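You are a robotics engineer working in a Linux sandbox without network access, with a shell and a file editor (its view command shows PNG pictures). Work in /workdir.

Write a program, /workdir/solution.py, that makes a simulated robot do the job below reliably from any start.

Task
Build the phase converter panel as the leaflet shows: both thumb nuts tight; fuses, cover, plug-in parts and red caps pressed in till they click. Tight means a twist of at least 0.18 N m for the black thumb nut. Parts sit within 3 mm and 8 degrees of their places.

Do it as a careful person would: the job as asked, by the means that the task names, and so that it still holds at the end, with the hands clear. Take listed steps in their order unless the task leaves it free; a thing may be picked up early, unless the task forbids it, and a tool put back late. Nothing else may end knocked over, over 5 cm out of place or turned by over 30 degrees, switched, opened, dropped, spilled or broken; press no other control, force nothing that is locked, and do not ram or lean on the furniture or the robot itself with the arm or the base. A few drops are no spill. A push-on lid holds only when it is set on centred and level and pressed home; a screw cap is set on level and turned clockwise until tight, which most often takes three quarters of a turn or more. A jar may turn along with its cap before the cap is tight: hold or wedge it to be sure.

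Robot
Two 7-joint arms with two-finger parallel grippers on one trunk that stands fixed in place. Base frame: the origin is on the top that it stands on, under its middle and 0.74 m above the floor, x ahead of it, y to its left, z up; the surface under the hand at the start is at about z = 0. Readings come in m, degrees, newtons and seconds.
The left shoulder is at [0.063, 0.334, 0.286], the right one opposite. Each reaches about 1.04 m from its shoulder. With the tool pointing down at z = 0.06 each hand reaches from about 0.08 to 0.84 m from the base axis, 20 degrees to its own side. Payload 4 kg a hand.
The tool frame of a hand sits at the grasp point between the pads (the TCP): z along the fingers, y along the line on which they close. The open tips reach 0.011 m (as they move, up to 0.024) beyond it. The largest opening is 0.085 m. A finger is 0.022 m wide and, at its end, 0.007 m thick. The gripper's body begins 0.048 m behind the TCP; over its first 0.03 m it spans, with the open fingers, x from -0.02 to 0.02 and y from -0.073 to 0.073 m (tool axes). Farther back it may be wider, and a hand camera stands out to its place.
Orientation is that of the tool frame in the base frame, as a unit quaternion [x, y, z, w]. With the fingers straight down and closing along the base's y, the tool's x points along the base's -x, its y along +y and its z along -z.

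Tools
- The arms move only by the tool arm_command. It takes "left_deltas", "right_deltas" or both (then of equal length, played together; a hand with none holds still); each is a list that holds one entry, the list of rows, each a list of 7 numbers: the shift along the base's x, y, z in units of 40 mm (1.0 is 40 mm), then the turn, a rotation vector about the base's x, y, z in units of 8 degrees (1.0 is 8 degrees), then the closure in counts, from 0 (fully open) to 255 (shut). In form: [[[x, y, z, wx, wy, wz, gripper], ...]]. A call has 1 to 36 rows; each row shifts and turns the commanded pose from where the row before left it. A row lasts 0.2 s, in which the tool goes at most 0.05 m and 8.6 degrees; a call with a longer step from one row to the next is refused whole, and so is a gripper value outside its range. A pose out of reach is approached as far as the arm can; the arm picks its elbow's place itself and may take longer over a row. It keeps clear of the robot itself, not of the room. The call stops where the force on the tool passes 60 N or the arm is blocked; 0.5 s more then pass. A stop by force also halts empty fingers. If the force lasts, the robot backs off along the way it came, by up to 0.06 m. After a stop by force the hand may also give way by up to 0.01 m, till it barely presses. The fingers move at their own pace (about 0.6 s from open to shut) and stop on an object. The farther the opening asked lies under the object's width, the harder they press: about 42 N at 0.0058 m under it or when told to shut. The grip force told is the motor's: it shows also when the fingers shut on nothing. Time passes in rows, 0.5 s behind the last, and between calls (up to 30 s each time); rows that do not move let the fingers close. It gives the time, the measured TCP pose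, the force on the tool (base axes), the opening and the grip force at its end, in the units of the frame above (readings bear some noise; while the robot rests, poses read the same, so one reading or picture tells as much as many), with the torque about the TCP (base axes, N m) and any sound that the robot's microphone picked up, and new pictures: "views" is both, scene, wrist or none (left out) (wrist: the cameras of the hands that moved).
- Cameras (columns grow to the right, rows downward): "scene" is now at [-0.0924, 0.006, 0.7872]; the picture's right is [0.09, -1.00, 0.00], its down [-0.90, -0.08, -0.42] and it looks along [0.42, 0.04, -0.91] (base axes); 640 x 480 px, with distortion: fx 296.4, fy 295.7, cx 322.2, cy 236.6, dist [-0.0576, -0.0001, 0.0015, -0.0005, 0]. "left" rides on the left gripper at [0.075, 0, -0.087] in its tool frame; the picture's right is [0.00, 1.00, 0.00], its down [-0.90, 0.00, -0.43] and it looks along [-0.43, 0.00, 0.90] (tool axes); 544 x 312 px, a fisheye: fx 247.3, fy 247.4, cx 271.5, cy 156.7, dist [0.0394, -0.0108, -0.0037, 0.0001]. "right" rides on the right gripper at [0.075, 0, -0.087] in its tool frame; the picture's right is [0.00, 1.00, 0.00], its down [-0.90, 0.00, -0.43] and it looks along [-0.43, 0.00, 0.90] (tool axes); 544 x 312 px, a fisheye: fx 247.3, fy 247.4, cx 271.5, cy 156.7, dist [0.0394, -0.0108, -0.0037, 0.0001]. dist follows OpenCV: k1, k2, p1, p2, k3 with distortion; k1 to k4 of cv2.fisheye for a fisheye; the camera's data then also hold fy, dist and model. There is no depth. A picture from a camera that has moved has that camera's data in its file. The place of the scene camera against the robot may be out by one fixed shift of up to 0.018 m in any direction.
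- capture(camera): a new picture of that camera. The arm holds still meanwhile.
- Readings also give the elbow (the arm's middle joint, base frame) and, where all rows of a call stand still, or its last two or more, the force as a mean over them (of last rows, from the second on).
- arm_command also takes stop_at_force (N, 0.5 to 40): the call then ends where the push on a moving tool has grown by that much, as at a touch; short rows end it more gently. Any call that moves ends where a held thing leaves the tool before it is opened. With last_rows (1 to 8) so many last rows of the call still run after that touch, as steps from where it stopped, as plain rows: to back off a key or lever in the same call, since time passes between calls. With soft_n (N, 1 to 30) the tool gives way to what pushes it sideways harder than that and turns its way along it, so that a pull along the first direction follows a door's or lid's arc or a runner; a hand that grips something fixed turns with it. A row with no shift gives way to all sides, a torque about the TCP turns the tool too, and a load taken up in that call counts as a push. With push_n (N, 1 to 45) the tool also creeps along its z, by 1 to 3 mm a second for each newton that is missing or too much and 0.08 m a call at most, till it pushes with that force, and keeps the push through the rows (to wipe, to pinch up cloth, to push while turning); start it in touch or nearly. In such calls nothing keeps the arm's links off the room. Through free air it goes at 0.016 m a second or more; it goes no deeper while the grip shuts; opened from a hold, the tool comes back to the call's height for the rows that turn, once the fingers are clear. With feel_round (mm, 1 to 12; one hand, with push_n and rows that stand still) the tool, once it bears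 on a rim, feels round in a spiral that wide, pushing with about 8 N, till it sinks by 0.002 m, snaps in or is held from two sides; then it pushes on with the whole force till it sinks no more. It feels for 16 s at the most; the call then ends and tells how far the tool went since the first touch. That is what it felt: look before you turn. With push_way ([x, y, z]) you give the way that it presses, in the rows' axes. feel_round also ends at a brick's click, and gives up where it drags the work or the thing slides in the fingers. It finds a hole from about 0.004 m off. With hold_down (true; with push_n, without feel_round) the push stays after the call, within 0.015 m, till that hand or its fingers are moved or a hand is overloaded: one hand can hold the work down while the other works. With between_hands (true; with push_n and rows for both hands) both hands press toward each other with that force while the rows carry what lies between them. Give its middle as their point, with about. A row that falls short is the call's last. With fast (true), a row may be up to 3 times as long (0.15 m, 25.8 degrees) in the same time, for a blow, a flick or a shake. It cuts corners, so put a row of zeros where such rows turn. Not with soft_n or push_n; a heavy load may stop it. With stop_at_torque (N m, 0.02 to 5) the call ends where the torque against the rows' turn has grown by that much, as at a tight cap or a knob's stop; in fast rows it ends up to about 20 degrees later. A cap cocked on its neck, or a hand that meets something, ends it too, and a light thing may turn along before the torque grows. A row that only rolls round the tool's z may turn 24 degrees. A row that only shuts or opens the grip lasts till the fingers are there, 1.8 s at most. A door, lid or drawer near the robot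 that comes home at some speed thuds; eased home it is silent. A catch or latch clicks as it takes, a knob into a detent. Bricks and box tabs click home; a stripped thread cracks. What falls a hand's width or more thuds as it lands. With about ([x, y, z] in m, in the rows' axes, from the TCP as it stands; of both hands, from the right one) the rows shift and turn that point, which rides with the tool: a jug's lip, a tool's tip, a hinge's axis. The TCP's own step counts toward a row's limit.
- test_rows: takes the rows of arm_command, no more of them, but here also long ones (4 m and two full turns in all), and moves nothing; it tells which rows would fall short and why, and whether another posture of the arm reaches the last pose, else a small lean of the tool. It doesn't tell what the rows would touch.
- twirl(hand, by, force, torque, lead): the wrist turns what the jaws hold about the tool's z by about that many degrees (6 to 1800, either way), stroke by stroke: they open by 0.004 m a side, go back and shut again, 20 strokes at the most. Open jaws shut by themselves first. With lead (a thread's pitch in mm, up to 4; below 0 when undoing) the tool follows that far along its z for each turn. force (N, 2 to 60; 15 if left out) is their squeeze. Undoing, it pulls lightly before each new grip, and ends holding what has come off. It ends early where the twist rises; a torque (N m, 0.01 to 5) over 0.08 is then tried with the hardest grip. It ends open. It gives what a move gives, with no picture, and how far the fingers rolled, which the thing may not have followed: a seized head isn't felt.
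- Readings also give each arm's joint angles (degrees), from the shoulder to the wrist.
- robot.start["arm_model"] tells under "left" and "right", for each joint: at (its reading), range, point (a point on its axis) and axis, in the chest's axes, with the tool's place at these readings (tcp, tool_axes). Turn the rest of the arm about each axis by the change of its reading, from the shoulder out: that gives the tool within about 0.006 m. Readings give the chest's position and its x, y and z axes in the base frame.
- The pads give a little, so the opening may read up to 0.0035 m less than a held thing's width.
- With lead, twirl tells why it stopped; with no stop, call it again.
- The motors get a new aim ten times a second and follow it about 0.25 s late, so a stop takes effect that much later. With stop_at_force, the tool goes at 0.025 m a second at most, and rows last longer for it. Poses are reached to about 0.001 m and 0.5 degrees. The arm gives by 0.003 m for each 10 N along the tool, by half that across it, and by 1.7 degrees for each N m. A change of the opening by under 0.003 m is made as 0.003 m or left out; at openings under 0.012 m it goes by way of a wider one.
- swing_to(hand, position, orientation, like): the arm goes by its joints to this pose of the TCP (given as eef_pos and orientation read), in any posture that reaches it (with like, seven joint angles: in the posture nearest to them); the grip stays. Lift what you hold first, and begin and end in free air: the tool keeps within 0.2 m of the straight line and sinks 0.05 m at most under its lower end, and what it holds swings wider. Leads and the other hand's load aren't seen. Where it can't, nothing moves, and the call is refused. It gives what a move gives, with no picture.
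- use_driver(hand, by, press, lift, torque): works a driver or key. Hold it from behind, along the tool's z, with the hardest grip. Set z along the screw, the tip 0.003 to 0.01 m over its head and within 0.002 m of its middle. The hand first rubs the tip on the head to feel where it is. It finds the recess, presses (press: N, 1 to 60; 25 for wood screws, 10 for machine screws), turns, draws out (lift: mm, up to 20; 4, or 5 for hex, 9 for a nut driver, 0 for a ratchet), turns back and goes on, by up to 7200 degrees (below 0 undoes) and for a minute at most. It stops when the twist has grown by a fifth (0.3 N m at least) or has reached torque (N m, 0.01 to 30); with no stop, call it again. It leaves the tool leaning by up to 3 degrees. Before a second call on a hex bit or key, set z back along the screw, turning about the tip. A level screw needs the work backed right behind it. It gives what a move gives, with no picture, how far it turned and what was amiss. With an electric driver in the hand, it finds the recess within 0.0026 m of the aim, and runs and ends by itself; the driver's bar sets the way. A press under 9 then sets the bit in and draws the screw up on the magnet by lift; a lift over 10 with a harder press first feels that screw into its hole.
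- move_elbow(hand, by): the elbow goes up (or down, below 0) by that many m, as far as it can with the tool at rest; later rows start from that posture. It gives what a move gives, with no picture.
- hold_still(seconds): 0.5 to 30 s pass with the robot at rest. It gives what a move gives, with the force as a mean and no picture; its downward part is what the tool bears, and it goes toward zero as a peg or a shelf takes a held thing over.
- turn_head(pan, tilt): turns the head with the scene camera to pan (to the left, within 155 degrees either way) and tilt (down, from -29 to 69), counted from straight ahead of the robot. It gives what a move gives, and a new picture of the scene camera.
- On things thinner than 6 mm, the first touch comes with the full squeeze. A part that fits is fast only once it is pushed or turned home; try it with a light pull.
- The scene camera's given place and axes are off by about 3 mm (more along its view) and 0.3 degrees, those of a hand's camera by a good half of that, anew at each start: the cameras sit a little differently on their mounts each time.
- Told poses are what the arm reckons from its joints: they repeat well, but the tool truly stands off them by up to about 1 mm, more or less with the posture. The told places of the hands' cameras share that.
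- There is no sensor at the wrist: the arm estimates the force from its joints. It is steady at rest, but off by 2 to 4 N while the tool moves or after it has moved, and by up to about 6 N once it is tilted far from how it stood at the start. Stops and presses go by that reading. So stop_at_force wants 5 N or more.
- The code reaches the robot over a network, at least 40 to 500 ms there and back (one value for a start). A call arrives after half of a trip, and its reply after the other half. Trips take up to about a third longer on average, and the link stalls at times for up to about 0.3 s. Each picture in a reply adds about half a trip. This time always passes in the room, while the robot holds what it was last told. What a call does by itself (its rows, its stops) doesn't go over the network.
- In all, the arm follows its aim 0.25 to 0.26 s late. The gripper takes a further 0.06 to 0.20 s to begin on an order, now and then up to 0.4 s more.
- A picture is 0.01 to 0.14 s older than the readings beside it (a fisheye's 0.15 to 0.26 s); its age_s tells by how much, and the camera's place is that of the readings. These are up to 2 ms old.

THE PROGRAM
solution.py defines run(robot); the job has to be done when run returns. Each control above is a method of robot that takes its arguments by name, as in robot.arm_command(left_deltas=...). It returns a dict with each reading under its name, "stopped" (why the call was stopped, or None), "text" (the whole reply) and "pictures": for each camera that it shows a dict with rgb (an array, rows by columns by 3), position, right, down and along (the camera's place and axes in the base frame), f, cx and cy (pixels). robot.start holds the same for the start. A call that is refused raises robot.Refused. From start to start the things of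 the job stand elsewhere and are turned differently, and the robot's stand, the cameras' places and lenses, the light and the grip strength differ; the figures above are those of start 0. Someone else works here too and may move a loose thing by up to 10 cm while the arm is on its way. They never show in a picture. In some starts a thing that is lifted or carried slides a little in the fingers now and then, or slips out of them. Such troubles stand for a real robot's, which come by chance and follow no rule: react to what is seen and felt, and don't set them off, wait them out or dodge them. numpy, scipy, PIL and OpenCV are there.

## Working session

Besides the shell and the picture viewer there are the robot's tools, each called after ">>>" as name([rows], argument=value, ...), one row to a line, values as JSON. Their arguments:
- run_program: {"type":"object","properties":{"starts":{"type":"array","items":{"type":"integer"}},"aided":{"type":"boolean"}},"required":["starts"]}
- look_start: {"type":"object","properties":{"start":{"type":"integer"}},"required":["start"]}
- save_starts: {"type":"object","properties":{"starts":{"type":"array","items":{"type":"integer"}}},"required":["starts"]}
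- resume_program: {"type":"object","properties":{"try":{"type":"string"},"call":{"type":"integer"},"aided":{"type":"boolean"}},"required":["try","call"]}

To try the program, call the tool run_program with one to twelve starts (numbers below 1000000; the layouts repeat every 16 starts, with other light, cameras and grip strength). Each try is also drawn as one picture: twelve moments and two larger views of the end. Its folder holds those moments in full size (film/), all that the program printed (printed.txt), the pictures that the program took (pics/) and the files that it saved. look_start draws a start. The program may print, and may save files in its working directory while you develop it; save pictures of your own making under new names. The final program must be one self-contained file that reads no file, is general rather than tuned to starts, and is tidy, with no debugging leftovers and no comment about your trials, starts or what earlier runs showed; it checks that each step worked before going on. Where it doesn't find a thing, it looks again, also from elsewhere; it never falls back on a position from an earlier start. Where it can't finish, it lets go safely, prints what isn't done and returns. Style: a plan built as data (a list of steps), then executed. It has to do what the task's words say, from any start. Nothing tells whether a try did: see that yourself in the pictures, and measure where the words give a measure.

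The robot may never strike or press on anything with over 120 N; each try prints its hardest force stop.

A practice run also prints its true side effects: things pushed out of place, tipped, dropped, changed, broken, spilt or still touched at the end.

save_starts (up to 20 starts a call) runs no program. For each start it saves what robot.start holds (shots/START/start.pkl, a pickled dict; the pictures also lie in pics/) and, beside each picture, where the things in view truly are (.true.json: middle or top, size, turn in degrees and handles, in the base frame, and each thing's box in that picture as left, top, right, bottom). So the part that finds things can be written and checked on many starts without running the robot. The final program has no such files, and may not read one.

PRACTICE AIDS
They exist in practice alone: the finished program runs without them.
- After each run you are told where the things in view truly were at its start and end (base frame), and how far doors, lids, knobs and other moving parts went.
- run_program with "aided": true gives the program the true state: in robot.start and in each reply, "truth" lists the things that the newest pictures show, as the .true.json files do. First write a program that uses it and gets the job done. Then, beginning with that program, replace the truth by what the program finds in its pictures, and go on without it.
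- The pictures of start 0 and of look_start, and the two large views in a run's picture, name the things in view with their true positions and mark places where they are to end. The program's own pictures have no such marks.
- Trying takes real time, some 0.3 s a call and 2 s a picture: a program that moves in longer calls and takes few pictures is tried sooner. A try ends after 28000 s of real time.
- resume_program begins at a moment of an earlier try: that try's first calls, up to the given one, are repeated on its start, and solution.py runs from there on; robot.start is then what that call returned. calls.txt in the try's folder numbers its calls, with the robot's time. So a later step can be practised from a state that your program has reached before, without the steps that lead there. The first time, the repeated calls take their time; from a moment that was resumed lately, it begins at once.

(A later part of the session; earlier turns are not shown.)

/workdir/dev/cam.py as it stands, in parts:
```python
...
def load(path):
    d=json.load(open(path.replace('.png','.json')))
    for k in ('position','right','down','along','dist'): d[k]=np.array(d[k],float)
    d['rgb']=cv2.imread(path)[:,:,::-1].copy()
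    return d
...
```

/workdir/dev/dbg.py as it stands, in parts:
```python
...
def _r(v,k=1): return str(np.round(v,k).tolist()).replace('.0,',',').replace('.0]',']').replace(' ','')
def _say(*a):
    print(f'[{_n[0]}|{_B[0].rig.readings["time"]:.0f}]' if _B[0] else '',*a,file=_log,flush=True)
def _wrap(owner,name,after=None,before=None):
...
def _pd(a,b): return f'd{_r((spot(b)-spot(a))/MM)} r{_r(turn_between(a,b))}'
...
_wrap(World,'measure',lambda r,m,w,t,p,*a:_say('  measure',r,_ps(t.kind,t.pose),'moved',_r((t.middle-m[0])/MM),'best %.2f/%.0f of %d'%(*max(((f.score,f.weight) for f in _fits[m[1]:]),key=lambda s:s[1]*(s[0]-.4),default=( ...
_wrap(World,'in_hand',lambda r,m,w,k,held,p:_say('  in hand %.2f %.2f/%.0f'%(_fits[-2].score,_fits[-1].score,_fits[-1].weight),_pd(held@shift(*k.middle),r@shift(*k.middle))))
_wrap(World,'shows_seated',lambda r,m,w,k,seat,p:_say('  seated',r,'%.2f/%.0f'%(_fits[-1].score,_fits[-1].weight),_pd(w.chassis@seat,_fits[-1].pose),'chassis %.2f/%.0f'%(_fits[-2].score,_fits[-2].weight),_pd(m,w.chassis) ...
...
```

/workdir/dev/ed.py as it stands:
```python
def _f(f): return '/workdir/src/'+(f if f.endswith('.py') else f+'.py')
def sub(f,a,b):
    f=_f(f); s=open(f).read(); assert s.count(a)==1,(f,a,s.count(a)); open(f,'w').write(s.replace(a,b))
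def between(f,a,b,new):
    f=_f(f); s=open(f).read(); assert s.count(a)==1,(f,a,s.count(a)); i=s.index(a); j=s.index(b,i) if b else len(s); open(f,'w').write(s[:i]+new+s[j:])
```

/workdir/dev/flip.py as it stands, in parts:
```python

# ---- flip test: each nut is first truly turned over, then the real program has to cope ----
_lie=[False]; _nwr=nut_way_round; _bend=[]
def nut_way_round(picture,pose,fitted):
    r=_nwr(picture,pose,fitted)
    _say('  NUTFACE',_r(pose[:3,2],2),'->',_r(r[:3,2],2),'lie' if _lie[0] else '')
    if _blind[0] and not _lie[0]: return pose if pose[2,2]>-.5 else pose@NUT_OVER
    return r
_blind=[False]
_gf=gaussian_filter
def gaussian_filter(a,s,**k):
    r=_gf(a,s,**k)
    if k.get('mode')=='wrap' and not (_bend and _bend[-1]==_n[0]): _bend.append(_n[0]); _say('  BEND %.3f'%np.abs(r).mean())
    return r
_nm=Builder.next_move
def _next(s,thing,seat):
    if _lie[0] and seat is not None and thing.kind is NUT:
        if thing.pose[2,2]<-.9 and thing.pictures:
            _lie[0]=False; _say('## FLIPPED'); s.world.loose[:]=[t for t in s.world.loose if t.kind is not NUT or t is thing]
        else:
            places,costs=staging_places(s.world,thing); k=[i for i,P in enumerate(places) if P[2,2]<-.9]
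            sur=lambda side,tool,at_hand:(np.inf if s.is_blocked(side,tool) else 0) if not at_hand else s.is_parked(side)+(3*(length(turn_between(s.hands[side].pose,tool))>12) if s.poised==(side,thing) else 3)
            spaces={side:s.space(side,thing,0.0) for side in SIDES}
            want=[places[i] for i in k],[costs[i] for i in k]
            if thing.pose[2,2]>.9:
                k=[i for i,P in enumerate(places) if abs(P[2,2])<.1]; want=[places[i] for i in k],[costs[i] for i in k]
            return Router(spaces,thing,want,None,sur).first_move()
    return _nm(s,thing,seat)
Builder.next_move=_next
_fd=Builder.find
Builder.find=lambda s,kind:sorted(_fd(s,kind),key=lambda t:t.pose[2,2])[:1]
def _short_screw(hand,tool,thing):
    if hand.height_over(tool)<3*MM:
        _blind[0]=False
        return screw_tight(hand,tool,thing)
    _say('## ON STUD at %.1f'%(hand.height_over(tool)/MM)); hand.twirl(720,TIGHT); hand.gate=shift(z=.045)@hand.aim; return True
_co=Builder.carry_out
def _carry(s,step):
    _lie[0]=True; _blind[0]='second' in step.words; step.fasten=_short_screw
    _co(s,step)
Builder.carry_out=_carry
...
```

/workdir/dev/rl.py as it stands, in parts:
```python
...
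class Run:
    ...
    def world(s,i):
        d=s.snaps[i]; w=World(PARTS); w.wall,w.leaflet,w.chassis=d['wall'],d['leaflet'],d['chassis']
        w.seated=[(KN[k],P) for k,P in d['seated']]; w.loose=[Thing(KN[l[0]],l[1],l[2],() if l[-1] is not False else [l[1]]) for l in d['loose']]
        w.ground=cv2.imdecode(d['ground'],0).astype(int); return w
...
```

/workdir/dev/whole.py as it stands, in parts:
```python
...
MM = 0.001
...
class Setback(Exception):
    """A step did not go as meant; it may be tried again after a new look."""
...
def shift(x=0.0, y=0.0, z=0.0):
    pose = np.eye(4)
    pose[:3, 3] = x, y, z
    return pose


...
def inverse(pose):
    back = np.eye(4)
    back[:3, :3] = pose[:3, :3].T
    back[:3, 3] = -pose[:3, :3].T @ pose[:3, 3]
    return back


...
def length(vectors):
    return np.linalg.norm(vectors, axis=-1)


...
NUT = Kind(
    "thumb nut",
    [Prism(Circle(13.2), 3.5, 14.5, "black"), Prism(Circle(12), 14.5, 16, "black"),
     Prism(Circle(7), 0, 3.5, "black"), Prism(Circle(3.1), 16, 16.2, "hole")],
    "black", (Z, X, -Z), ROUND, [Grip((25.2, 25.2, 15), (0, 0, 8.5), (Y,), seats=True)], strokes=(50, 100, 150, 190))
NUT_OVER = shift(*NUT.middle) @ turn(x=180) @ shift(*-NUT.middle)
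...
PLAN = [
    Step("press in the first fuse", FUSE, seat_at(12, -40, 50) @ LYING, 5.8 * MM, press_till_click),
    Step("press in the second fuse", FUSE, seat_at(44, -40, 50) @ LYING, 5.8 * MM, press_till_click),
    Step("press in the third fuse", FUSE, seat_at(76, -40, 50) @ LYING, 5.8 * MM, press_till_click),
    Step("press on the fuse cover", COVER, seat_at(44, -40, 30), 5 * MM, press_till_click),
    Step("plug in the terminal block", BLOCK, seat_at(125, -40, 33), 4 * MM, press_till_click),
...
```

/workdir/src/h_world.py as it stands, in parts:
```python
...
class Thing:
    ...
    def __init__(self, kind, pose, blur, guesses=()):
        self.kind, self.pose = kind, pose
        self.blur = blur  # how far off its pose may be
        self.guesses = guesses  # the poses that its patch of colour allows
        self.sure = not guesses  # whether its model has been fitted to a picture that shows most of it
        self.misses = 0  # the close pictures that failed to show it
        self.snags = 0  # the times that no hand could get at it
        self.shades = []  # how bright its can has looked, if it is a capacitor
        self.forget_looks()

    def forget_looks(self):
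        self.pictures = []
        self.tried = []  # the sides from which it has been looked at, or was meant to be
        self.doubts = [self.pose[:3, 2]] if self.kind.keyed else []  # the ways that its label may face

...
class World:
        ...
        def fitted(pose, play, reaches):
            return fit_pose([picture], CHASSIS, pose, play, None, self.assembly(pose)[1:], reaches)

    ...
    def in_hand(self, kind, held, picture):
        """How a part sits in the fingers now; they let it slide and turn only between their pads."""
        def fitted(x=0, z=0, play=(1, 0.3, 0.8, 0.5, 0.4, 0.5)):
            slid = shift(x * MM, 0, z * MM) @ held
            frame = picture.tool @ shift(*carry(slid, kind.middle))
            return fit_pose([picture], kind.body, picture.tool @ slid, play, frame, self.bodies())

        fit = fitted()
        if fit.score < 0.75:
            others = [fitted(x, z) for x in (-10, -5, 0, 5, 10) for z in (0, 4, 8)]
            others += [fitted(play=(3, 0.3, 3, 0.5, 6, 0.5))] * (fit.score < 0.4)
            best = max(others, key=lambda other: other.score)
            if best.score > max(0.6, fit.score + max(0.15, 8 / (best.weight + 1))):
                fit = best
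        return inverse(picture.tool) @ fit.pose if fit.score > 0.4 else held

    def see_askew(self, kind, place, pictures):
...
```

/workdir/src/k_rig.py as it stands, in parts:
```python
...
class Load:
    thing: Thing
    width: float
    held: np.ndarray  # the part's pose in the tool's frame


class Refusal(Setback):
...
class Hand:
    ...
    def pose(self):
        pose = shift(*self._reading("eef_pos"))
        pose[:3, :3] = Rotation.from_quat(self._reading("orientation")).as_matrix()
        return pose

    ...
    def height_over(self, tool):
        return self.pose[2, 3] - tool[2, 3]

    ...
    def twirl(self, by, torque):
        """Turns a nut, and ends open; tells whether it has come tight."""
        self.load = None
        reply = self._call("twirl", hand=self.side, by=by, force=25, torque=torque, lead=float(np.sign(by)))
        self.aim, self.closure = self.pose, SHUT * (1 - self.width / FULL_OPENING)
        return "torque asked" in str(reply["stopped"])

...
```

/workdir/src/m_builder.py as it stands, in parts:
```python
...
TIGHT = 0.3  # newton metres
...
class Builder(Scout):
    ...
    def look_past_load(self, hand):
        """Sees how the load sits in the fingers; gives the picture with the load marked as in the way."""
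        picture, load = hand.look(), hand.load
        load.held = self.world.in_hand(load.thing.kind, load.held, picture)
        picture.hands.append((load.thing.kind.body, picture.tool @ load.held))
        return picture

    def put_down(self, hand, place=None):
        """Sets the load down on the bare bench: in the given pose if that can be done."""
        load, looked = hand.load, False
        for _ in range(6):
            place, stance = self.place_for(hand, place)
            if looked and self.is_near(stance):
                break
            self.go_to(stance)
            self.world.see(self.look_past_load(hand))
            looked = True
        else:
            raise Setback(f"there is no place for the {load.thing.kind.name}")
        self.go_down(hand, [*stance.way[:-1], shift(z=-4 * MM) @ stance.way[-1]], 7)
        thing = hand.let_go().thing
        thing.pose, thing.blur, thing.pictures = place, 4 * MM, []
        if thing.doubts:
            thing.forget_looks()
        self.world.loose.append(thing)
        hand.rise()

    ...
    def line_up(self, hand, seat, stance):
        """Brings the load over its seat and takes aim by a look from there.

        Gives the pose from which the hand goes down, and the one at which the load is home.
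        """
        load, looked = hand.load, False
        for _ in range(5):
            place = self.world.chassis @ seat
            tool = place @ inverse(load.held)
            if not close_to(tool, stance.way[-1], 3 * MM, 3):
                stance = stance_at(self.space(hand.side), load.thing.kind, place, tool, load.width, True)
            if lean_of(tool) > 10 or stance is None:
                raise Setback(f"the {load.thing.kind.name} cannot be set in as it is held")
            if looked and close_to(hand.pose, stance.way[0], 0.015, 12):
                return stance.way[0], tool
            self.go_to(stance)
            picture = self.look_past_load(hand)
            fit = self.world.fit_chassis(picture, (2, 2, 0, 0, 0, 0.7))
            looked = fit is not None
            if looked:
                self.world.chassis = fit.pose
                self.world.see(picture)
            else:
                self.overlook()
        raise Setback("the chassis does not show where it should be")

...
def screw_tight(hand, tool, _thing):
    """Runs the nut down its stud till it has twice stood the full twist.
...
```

```bash
cd /workdir/dev; python - <<'E'
from ed import *
sub('h_world.py','''        """How a part sits in the fingers now; they let it slide and turn only between their pads."""''','''        """How a part sits in the fingers now, or None if it has turned past recognition between their pads."""''')
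sub('h_world.py','''        return inverse(picture.tool) @ fit.pose if fit.score > 0.4 else held
''','''        if fit.score > 0.4:
            return inverse(picture.tool) @ fit.pose
        return held if fit.score > 0.3 or fit.weight < 20 else None
''')
sub('h_world.py','''        self.snags = 0  # the times that no hand could get at it
''','''        self.snags = 0  # the times that no hand could get at it
        self.twists = 0  # the times that it was set down for having turned in the fingers
''')
sub('k_rig.py','''    held: np.ndarray  # the part's pose in the tool's frame
''','''    held: np.ndarray  # the part's pose in the tool's frame
    twisted: bool = False  # whether it was seen not to sit so
''')
sub('m_builder.py','''        load.held = self.world.in_hand(load.thing.kind, load.held, picture)
''','''        held = self.world.in_hand(load.thing.kind, load.held, picture)
        load.held, load.twisted = (load.held, True) if held is None else (held, False)
''')
sub('m_builder.py','''            picture = self.look_past_load(hand)
            fit =''','''            picture = self.look_past_load(hand)
            if load.twisted and load.thing.twists < 2:
                load.thing.twists += 1
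                raise Setback(f"the {load.thing.kind.name} has turned in the fingers")
            fit =''')
sub('m_builder.py','''        if thing.doubts:
            thing.forget_looks()
        self.world.loose.append(thing)''','''        if thing.doubts or load.twisted:
            thing.forget_looks()
        self.world.loose.append(thing)''')
s=open('dbg.py').read()
s=s.replace("""_wrap(World,'in_hand',lambda r,m,w,k,held,p:_say('  in hand %.2f %.2f/%.0f'%(_fits[-2].score,_fits[-1].score,_fits[-1].weight),_pd(held@shift(*k.middle),r@shift(*k.middle))))""",
"""_wrap(World,'in_hand',lambda r,m,w,k,held,p:_say('  in hand %s %.2f best %.2f/%.0f'%(k.name[:9],_fits[m].score,max(f.score for f in _fits[m:]),_fits[m].weight),r is not None and _pd(held@shift(*k.middle),r@shift(*k.middle))),lambda *a:len(_fits))""")
open('dbg.py','w').write(s)
open('flip.py','w').write('''

# ---- flip test: each nut is first truly turned over, then the real program has to cope ----
_lie=[False]; _blind=[False]; _nwr=nut_way_round; _bend=[]
def nut_way_round(picture,pose,believed,fitted):
    n=len(_bend); r=_nwr(picture,pose,believed,fitted); honest=r
    if _lie[0]:
        r=fitted(r@NUT_OVER) if len(_bend)>n else r if r[:3,2]@believed[:3,2]>-.3 else fitted(r@NUT_OVER)
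        if r[2,2]>.9 and len(_bend)>n:
            _say('## FLIPPED')
            if not _blind[0]: _lie[0]=False; r=honest
    _say('  NUTFACE',_r(believed[:3,2],2),_r(pose[:3,2],2),'->',_r(honest[:3,2],2),'lie' if _lie[0] else '')
    return r
_gf=gaussian_filter
def gaussian_filter(a,s,**k):
    r=_gf(a,s,**k)
    if k.get('mode')=='wrap': _bend.append(_n[0]); _say('  BEND %.3f'%np.abs(r).mean())
    return r
_fd=Builder.find; _mine=[None]
def _find(s,kind):
    T=_fd(s,kind)
    if _mine[0] not in T: _mine[0]=min(T,key=lambda t:length(t.middle-_mine[0].middle)) if _mine[0] else T[0]
    return [_mine[0]]
Builder.find=_find
def _short_screw(hand,tool,thing):
    if hand.height_over(tool)<3*MM:
        _lie[0]=False
        return screw_tight(hand,tool,thing)
    _say('## ON STUD at %.1f'%(hand.height_over(tool)/MM)); hand.twirl(720,TIGHT); hand.gate=shift(z=.045)@hand.aim; return True
_co=Builder.carry_out
def _carry(s,step):
    _lie[0]=True; _mine[0]=None; _blind[0]='second' in step.words; step.fasten=_short_screw
    _co(s,step)
Builder.carry_out=_carry
_parts=[s.kind for s in PLAN]
_bi=Builder.__init__
Builder.__init__=lambda s,robot,parts:_bi(s,robot,_parts)
PLAN[:]=[s for s in PLAN if s.kind is NUT]
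''')
E
cd ..; awk 'length>120' src/*.py; ./mk.sh dev/dbg.py dev/flip.py
```

```text
(no output)
```

>>> run_program(starts=[224,225,234,235])

```text
start 224: the program ran to its end; ended at 1210 s after 372 calls; force stops 0; side effects: none; picture: runs/033_start224/film.png
truly, at the start (base frame, m): panel chassis middle [0.227, 0.115, 0.056], turned 170.0 degrees; run capacitor middle [0.416, 0.409, 0.044], turned 158.0 degrees; start capacitor middle [0.438, 0.239, 0.044], turned 170.0 degrees; run capacitor middle [0.193, 0.492, 0.044], turned 58.0 degrees; brown clamp strap middle [0.329, 0.421, 0.016], turned -93.0 degrees; red terminal cap middle [0.263, 0.34, 0.009], turned -121.0 degrees; red terminal cap middle [0.477, 0.315, 0.009], turned -150.0 degrees; red terminal cap middle [0.342, 0.594, 0.009], turned -172.0 degrees; black thumb nut middle [0.345, -0.045, 0.008], turned 164.0 degrees; black thumb nut middle [0.493, -0.133, 0.008], turned -134.0 degrees; white contactor middle [0.459, -0.394, 0.022], turned 39.0 degrees; blue start relay middle [0.375, -0.119, 0.017], turned -35.0 degrees; green terminal block middle [0.485, -0.265, 0.01], turned 127.0 degrees; cartridge fuse middle [0.126, -0.24, 0.007], turned 150.0 degrees; cartridge fuse middle [0.13, -0.081, 0.007], turned 116.0 degrees; cartridge fuse middle [0.474, 0.0, 0.007], turned -79.0 degrees
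truly, at the end (base frame, m): panel chassis middle [0.227, 0.115, 0.056], turned 170.0 degrees; run capacitor middle [0.416, 0.409, 0.044], turned 158.0 degrees; start capacitor middle [0.438, 0.239, 0.044], turned 170.0 degrees; run capacitor middle [0.193, 0.492, 0.044], turned 58.0 degrees; brown clamp strap middle [0.329, 0.421, 0.016], turned -93.0 degrees; red terminal cap middle [0.263, 0.34, 0.009], turned -121.0 degrees; red terminal cap middle [0.477, 0.315, 0.009], turned -150.0 degrees; red terminal cap middle [0.342, 0.594, 0.009], turned -172.0 degrees; black thumb nut middle [0.322, 0.052, 0.116], turned 43.0 degrees; black thumb nut middle [0.117, 0.089, 0.116], turned -35.0 degrees; white contactor middle [0.459, -0.394, 0.022], turned 39.0 degrees; blue start relay middle [0.375, -0.119, 0.017], turned -35.0 degrees; green terminal block middle [0.485, -0.265, 0.01], turned 127.0 degrees; cartridge fuse middle [0.126, -0.24, 0.007], turned 150.0 degrees; cartridge fuse middle [0.13, -0.081, 0.007], turned 116.0 degrees; cartridge fuse middle [0.474, 0.0, 0.007], turned -79.0 degrees
seated 2, 46 pictures, 1423s real, cpu 85s
[287] Trying again: the thumb nut slides down its stud, so it is upside down.

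start 225: the program ran to its end; ended at 951 s after 327 calls; force stops 0; side effects: none; picture: runs/033_start225/film.png
truly, at the start (base frame, m): panel chassis middle [0.112, 0.163, 0.056], turned 179.0 degrees; run capacitor middle [0.233, 0.301, 0.044], turned -76.0 degrees; start capacitor middle [0.404, 0.428, 0.044], turned 99.0 degrees; run capacitor middle [0.343, 0.296, 0.044], turned 46.0 degrees; brown clamp strap middle [0.157, 0.394, 0.016], turned -96.0 degrees; red terminal cap middle [0.392, 0.605, 0.009], turned 56.0 degrees; red terminal cap middle [0.362, 0.144, 0.009], turned 177.0 degrees; red terminal cap middle [0.536, 0.461, 0.009], turned -103.0 degrees; black thumb nut middle [0.308, -0.126, 0.008], turned -108.0 degrees; black thumb nut middle [0.349, 0.095, 0.008], turned 119.0 degrees; white contactor middle [0.403, 0.018, 0.022], turned 74.0 degrees; blue start relay middle [0.511, -0.147, 0.017], turned 111.0 degrees; green terminal block middle [0.435, -0.082, 0.01], turned -41.0 degrees; cartridge fuse middle [0.4, -0.174, 0.007], turned -38.0 degrees; cartridge fuse middle [0.307, -0.254, 0.007], turned -109.0 degrees; cartridge fuse middle [0.508, -0.218, 0.007], turned 139.0 degrees
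truly, at the end (base frame, m): panel chassis middle [0.112, 0.163, 0.056], turned 179.0 degrees; run capacitor middle [0.233, 0.301, 0.044], turned -76.0 degrees; start capacitor middle [0.404, 0.428, 0.044], turned 99.0 degrees; run capacitor middle [0.343, 0.296, 0.044], turned 46.0 degrees; brown clamp strap middle [0.157, 0.394, 0.016], turned -96.0 degrees; red terminal cap middle [0.392, 0.605, 0.009], turned 56.0 degrees; red terminal cap middle [0.362, 0.144, 0.009], turned 177.0 degrees; red terminal cap middle [0.536, 0.461, 0.009], turned -103.0 degrees; black thumb nut middle [0.007, 0.119, 0.116], turned 14.0 degrees; black thumb nut middle [0.215, 0.115, 0.116], turned -68.0 degrees; white contactor middle [0.403, 0.018, 0.022], turned 74.0 degrees; blue start relay middle [0.511, -0.147, 0.017], turned 111.0 degrees; green terminal block middle [0.435, -0.082, 0.01], turned -41.0 degrees; cartridge fuse middle [0.4, -0.174, 0.007], turned -38.0 degrees; cartridge fuse middle [0.307, -0.254, 0.007], turned -109.0 degrees; cartridge fuse middle [0.508, -0.218, 0.007], turned 139.0 degrees
seated 2, 41 pictures, 1168s real, cpu 114s
[211] Trying again: the thumb nut slides down its stud, so it is upside down.

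start 234: the program ran to its end; ended at 1988 s after 730 calls; force stops 0; side effects: ab green hose b was pushed out of place; ab red hose b was pushed out of place; picture: runs/033_start234/film.png
truly, at the start (base frame, m): panel chassis middle [0.265, 0.05, 0.056], turned -90.0 degrees; run capacitor middle [0.437, 0.037, 0.044], turned 9.0 degrees; start capacitor middle [0.387, 0.378, 0.044], turned 7.0 degrees; run capacitor middle [0.315, 0.321, 0.044], turned -41.0 degrees; brown clamp strap middle [0.177, 0.375, 0.016], turned -94.0 degrees; red terminal cap middle [0.251, 0.448, 0.009], turned 42.0 degrees; red terminal cap middle [0.459, 0.403, 0.009], turned -156.0 degrees; red terminal cap middle [0.086, 0.14, 0.009], turned 90.0 degrees; black thumb nut middle [0.437, 0.125, 0.008], turned 171.0 degrees; black thumb nut middle [0.374, -0.243, 0.008], turned 74.0 degrees; white contactor middle [0.419, -0.072, 0.022], turned -164.0 degrees; blue start relay middle [0.311, -0.284, 0.017], turned -165.0 degrees; green terminal block middle [0.06, -0.238, 0.01], turned 105.0 degrees; cartridge fuse middle [0.147, -0.281, 0.007], turned -123.0 degrees; cartridge fuse middle [0.534, -0.279, 0.007], turned -120.0 degrees; cartridge fuse middle [0.478, -0.227, 0.007], turned -171.0 degrees
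truly, at the end (base frame, m): panel chassis middle [0.265, 0.05, 0.056], turned -90.0 degrees; run capacitor middle [0.437, 0.037, 0.044], turned 9.0 degrees; start capacitor middle [0.387, 0.378, 0.044], turned 7.0 degrees; run capacitor middle [0.315, 0.321, 0.044], turned -41.0 degrees; brown clamp strap middle [0.431, -0.345, 0.004], turned -60.0 degrees; red terminal cap middle [0.251, 0.448, 0.009], turned 42.0 degrees; red terminal cap middle [0.459, 0.403, 0.009], turned -156.0 degrees; red terminal cap middle [0.086, 0.14, 0.009], turned 90.0 degrees; black thumb nut middle [0.311, 0.154, 0.116], turned -73.0 degrees; black thumb nut middle [0.215, 0.72, 0.008], turned -147.0 degrees; white contactor middle [0.419, -0.072, 0.022], turned -164.0 degrees; blue start relay middle [0.311, -0.284, 0.017], turned -165.0 degrees; green terminal block middle [0.06, -0.238, 0.01], turned 105.0 degrees; cartridge fuse middle [0.147, -0.281, 0.007], turned -123.0 degrees; cartridge fuse middle [0.534, -0.279, 0.007], turned -120.0 degrees; cartridge fuse middle [0.478, -0.227, 0.007], turned -171.0 degrees
seated 1, 97 pictures, 2577s real, cpu 271s
[483] Trying again: the thumb nut slipped out of the fingers.
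[526] Trying again: the thumb nut slides down its stud, so it is upside down.
[686] Trying again: the thumb nut slipped out of the fingers.
[721] Stopped, because no way was found with the thumb nut. Not done: screw the second thumb nut tight.

start 235: the program ran to its end; ended at 1331 s after 410 calls; force stops 0; side effects: none; picture: runs/033_start235/film.png
truly, at the start (base frame, m): panel chassis middle [0.252, -0.062, 0.056], turned -90.0 degrees; run capacitor middle [0.387, 0.22, 0.044], turned 4.0 degrees; start capacitor middle [0.325, 0.292, 0.044], turned -110.0 degrees; run capacitor middle [0.425, 0.043, 0.044], turned -8.0 degrees; brown clamp strap middle [0.191, 0.254, 0.016], turned -68.0 degrees; red terminal cap middle [0.424, 0.419, 0.009], turned -81.0 degrees; red terminal cap middle [0.405, 0.312, 0.009], turned 109.0 degrees; red terminal cap middle [0.3, 0.145, 0.009], turned -126.0 degrees; black thumb nut middle [0.37, -0.245, 0.008], turned -81.0 degrees; black thumb nut middle [0.386, -0.086, 0.008], turned 109.0 degrees; white contactor middle [0.555, -0.429, 0.022], turned 50.0 degrees; blue start relay middle [0.3, -0.451, 0.017], turned -91.0 degrees; green terminal block middle [0.306, -0.265, 0.01], turned -128.0 degrees; cartridge fuse middle [0.481, -0.351, 0.007], turned -100.0 degrees; cartridge fuse middle [0.403, -0.309, 0.007], turned 42.0 degrees; cartridge fuse middle [0.3, -0.351, 0.007], turned -34.0 degrees
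truly, at the end (base frame, m): panel chassis middle [0.251, -0.062, 0.056], turned -90.0 degrees; run capacitor middle [0.387, 0.22, 0.044], turned 4.0 degrees; start capacitor middle [0.325, 0.292, 0.044], turned -110.0 degrees; run capacitor middle [0.425, 0.043, 0.044], turned -8.0 degrees; brown clamp strap middle [0.191, 0.254, 0.016], turned -68.0 degrees; red terminal cap middle [0.424, 0.419, 0.009], turned -81.0 degrees; red terminal cap middle [0.405, 0.312, 0.009], turned 109.0 degrees; red terminal cap middle [0.3, 0.145, 0.009], turned -126.0 degrees; black thumb nut middle [0.297, -0.166, 0.116], turned -104.0 degrees; black thumb nut middle [0.298, 0.042, 0.116], turned -162.0 degrees; white contactor middle [0.555, -0.429, 0.022], turned 50.0 degrees; blue start relay middle [0.3, -0.451, 0.017], turned -91.0 degrees; green terminal block middle [0.306, -0.265, 0.01], turned -128.0 degrees; cartridge fuse middle [0.481, -0.351, 0.007], turned -100.0 degrees; cartridge fuse middle [0.403, -0.309, 0.007], turned 42.0 degrees; cartridge fuse middle [0.3, -0.351, 0.007], turned -34.0 degrees
seated 2, 51 pictures, 1569s real, cpu 96s
[304] Trying again: the thumb nut slides down its stud, so it is upside down.
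```

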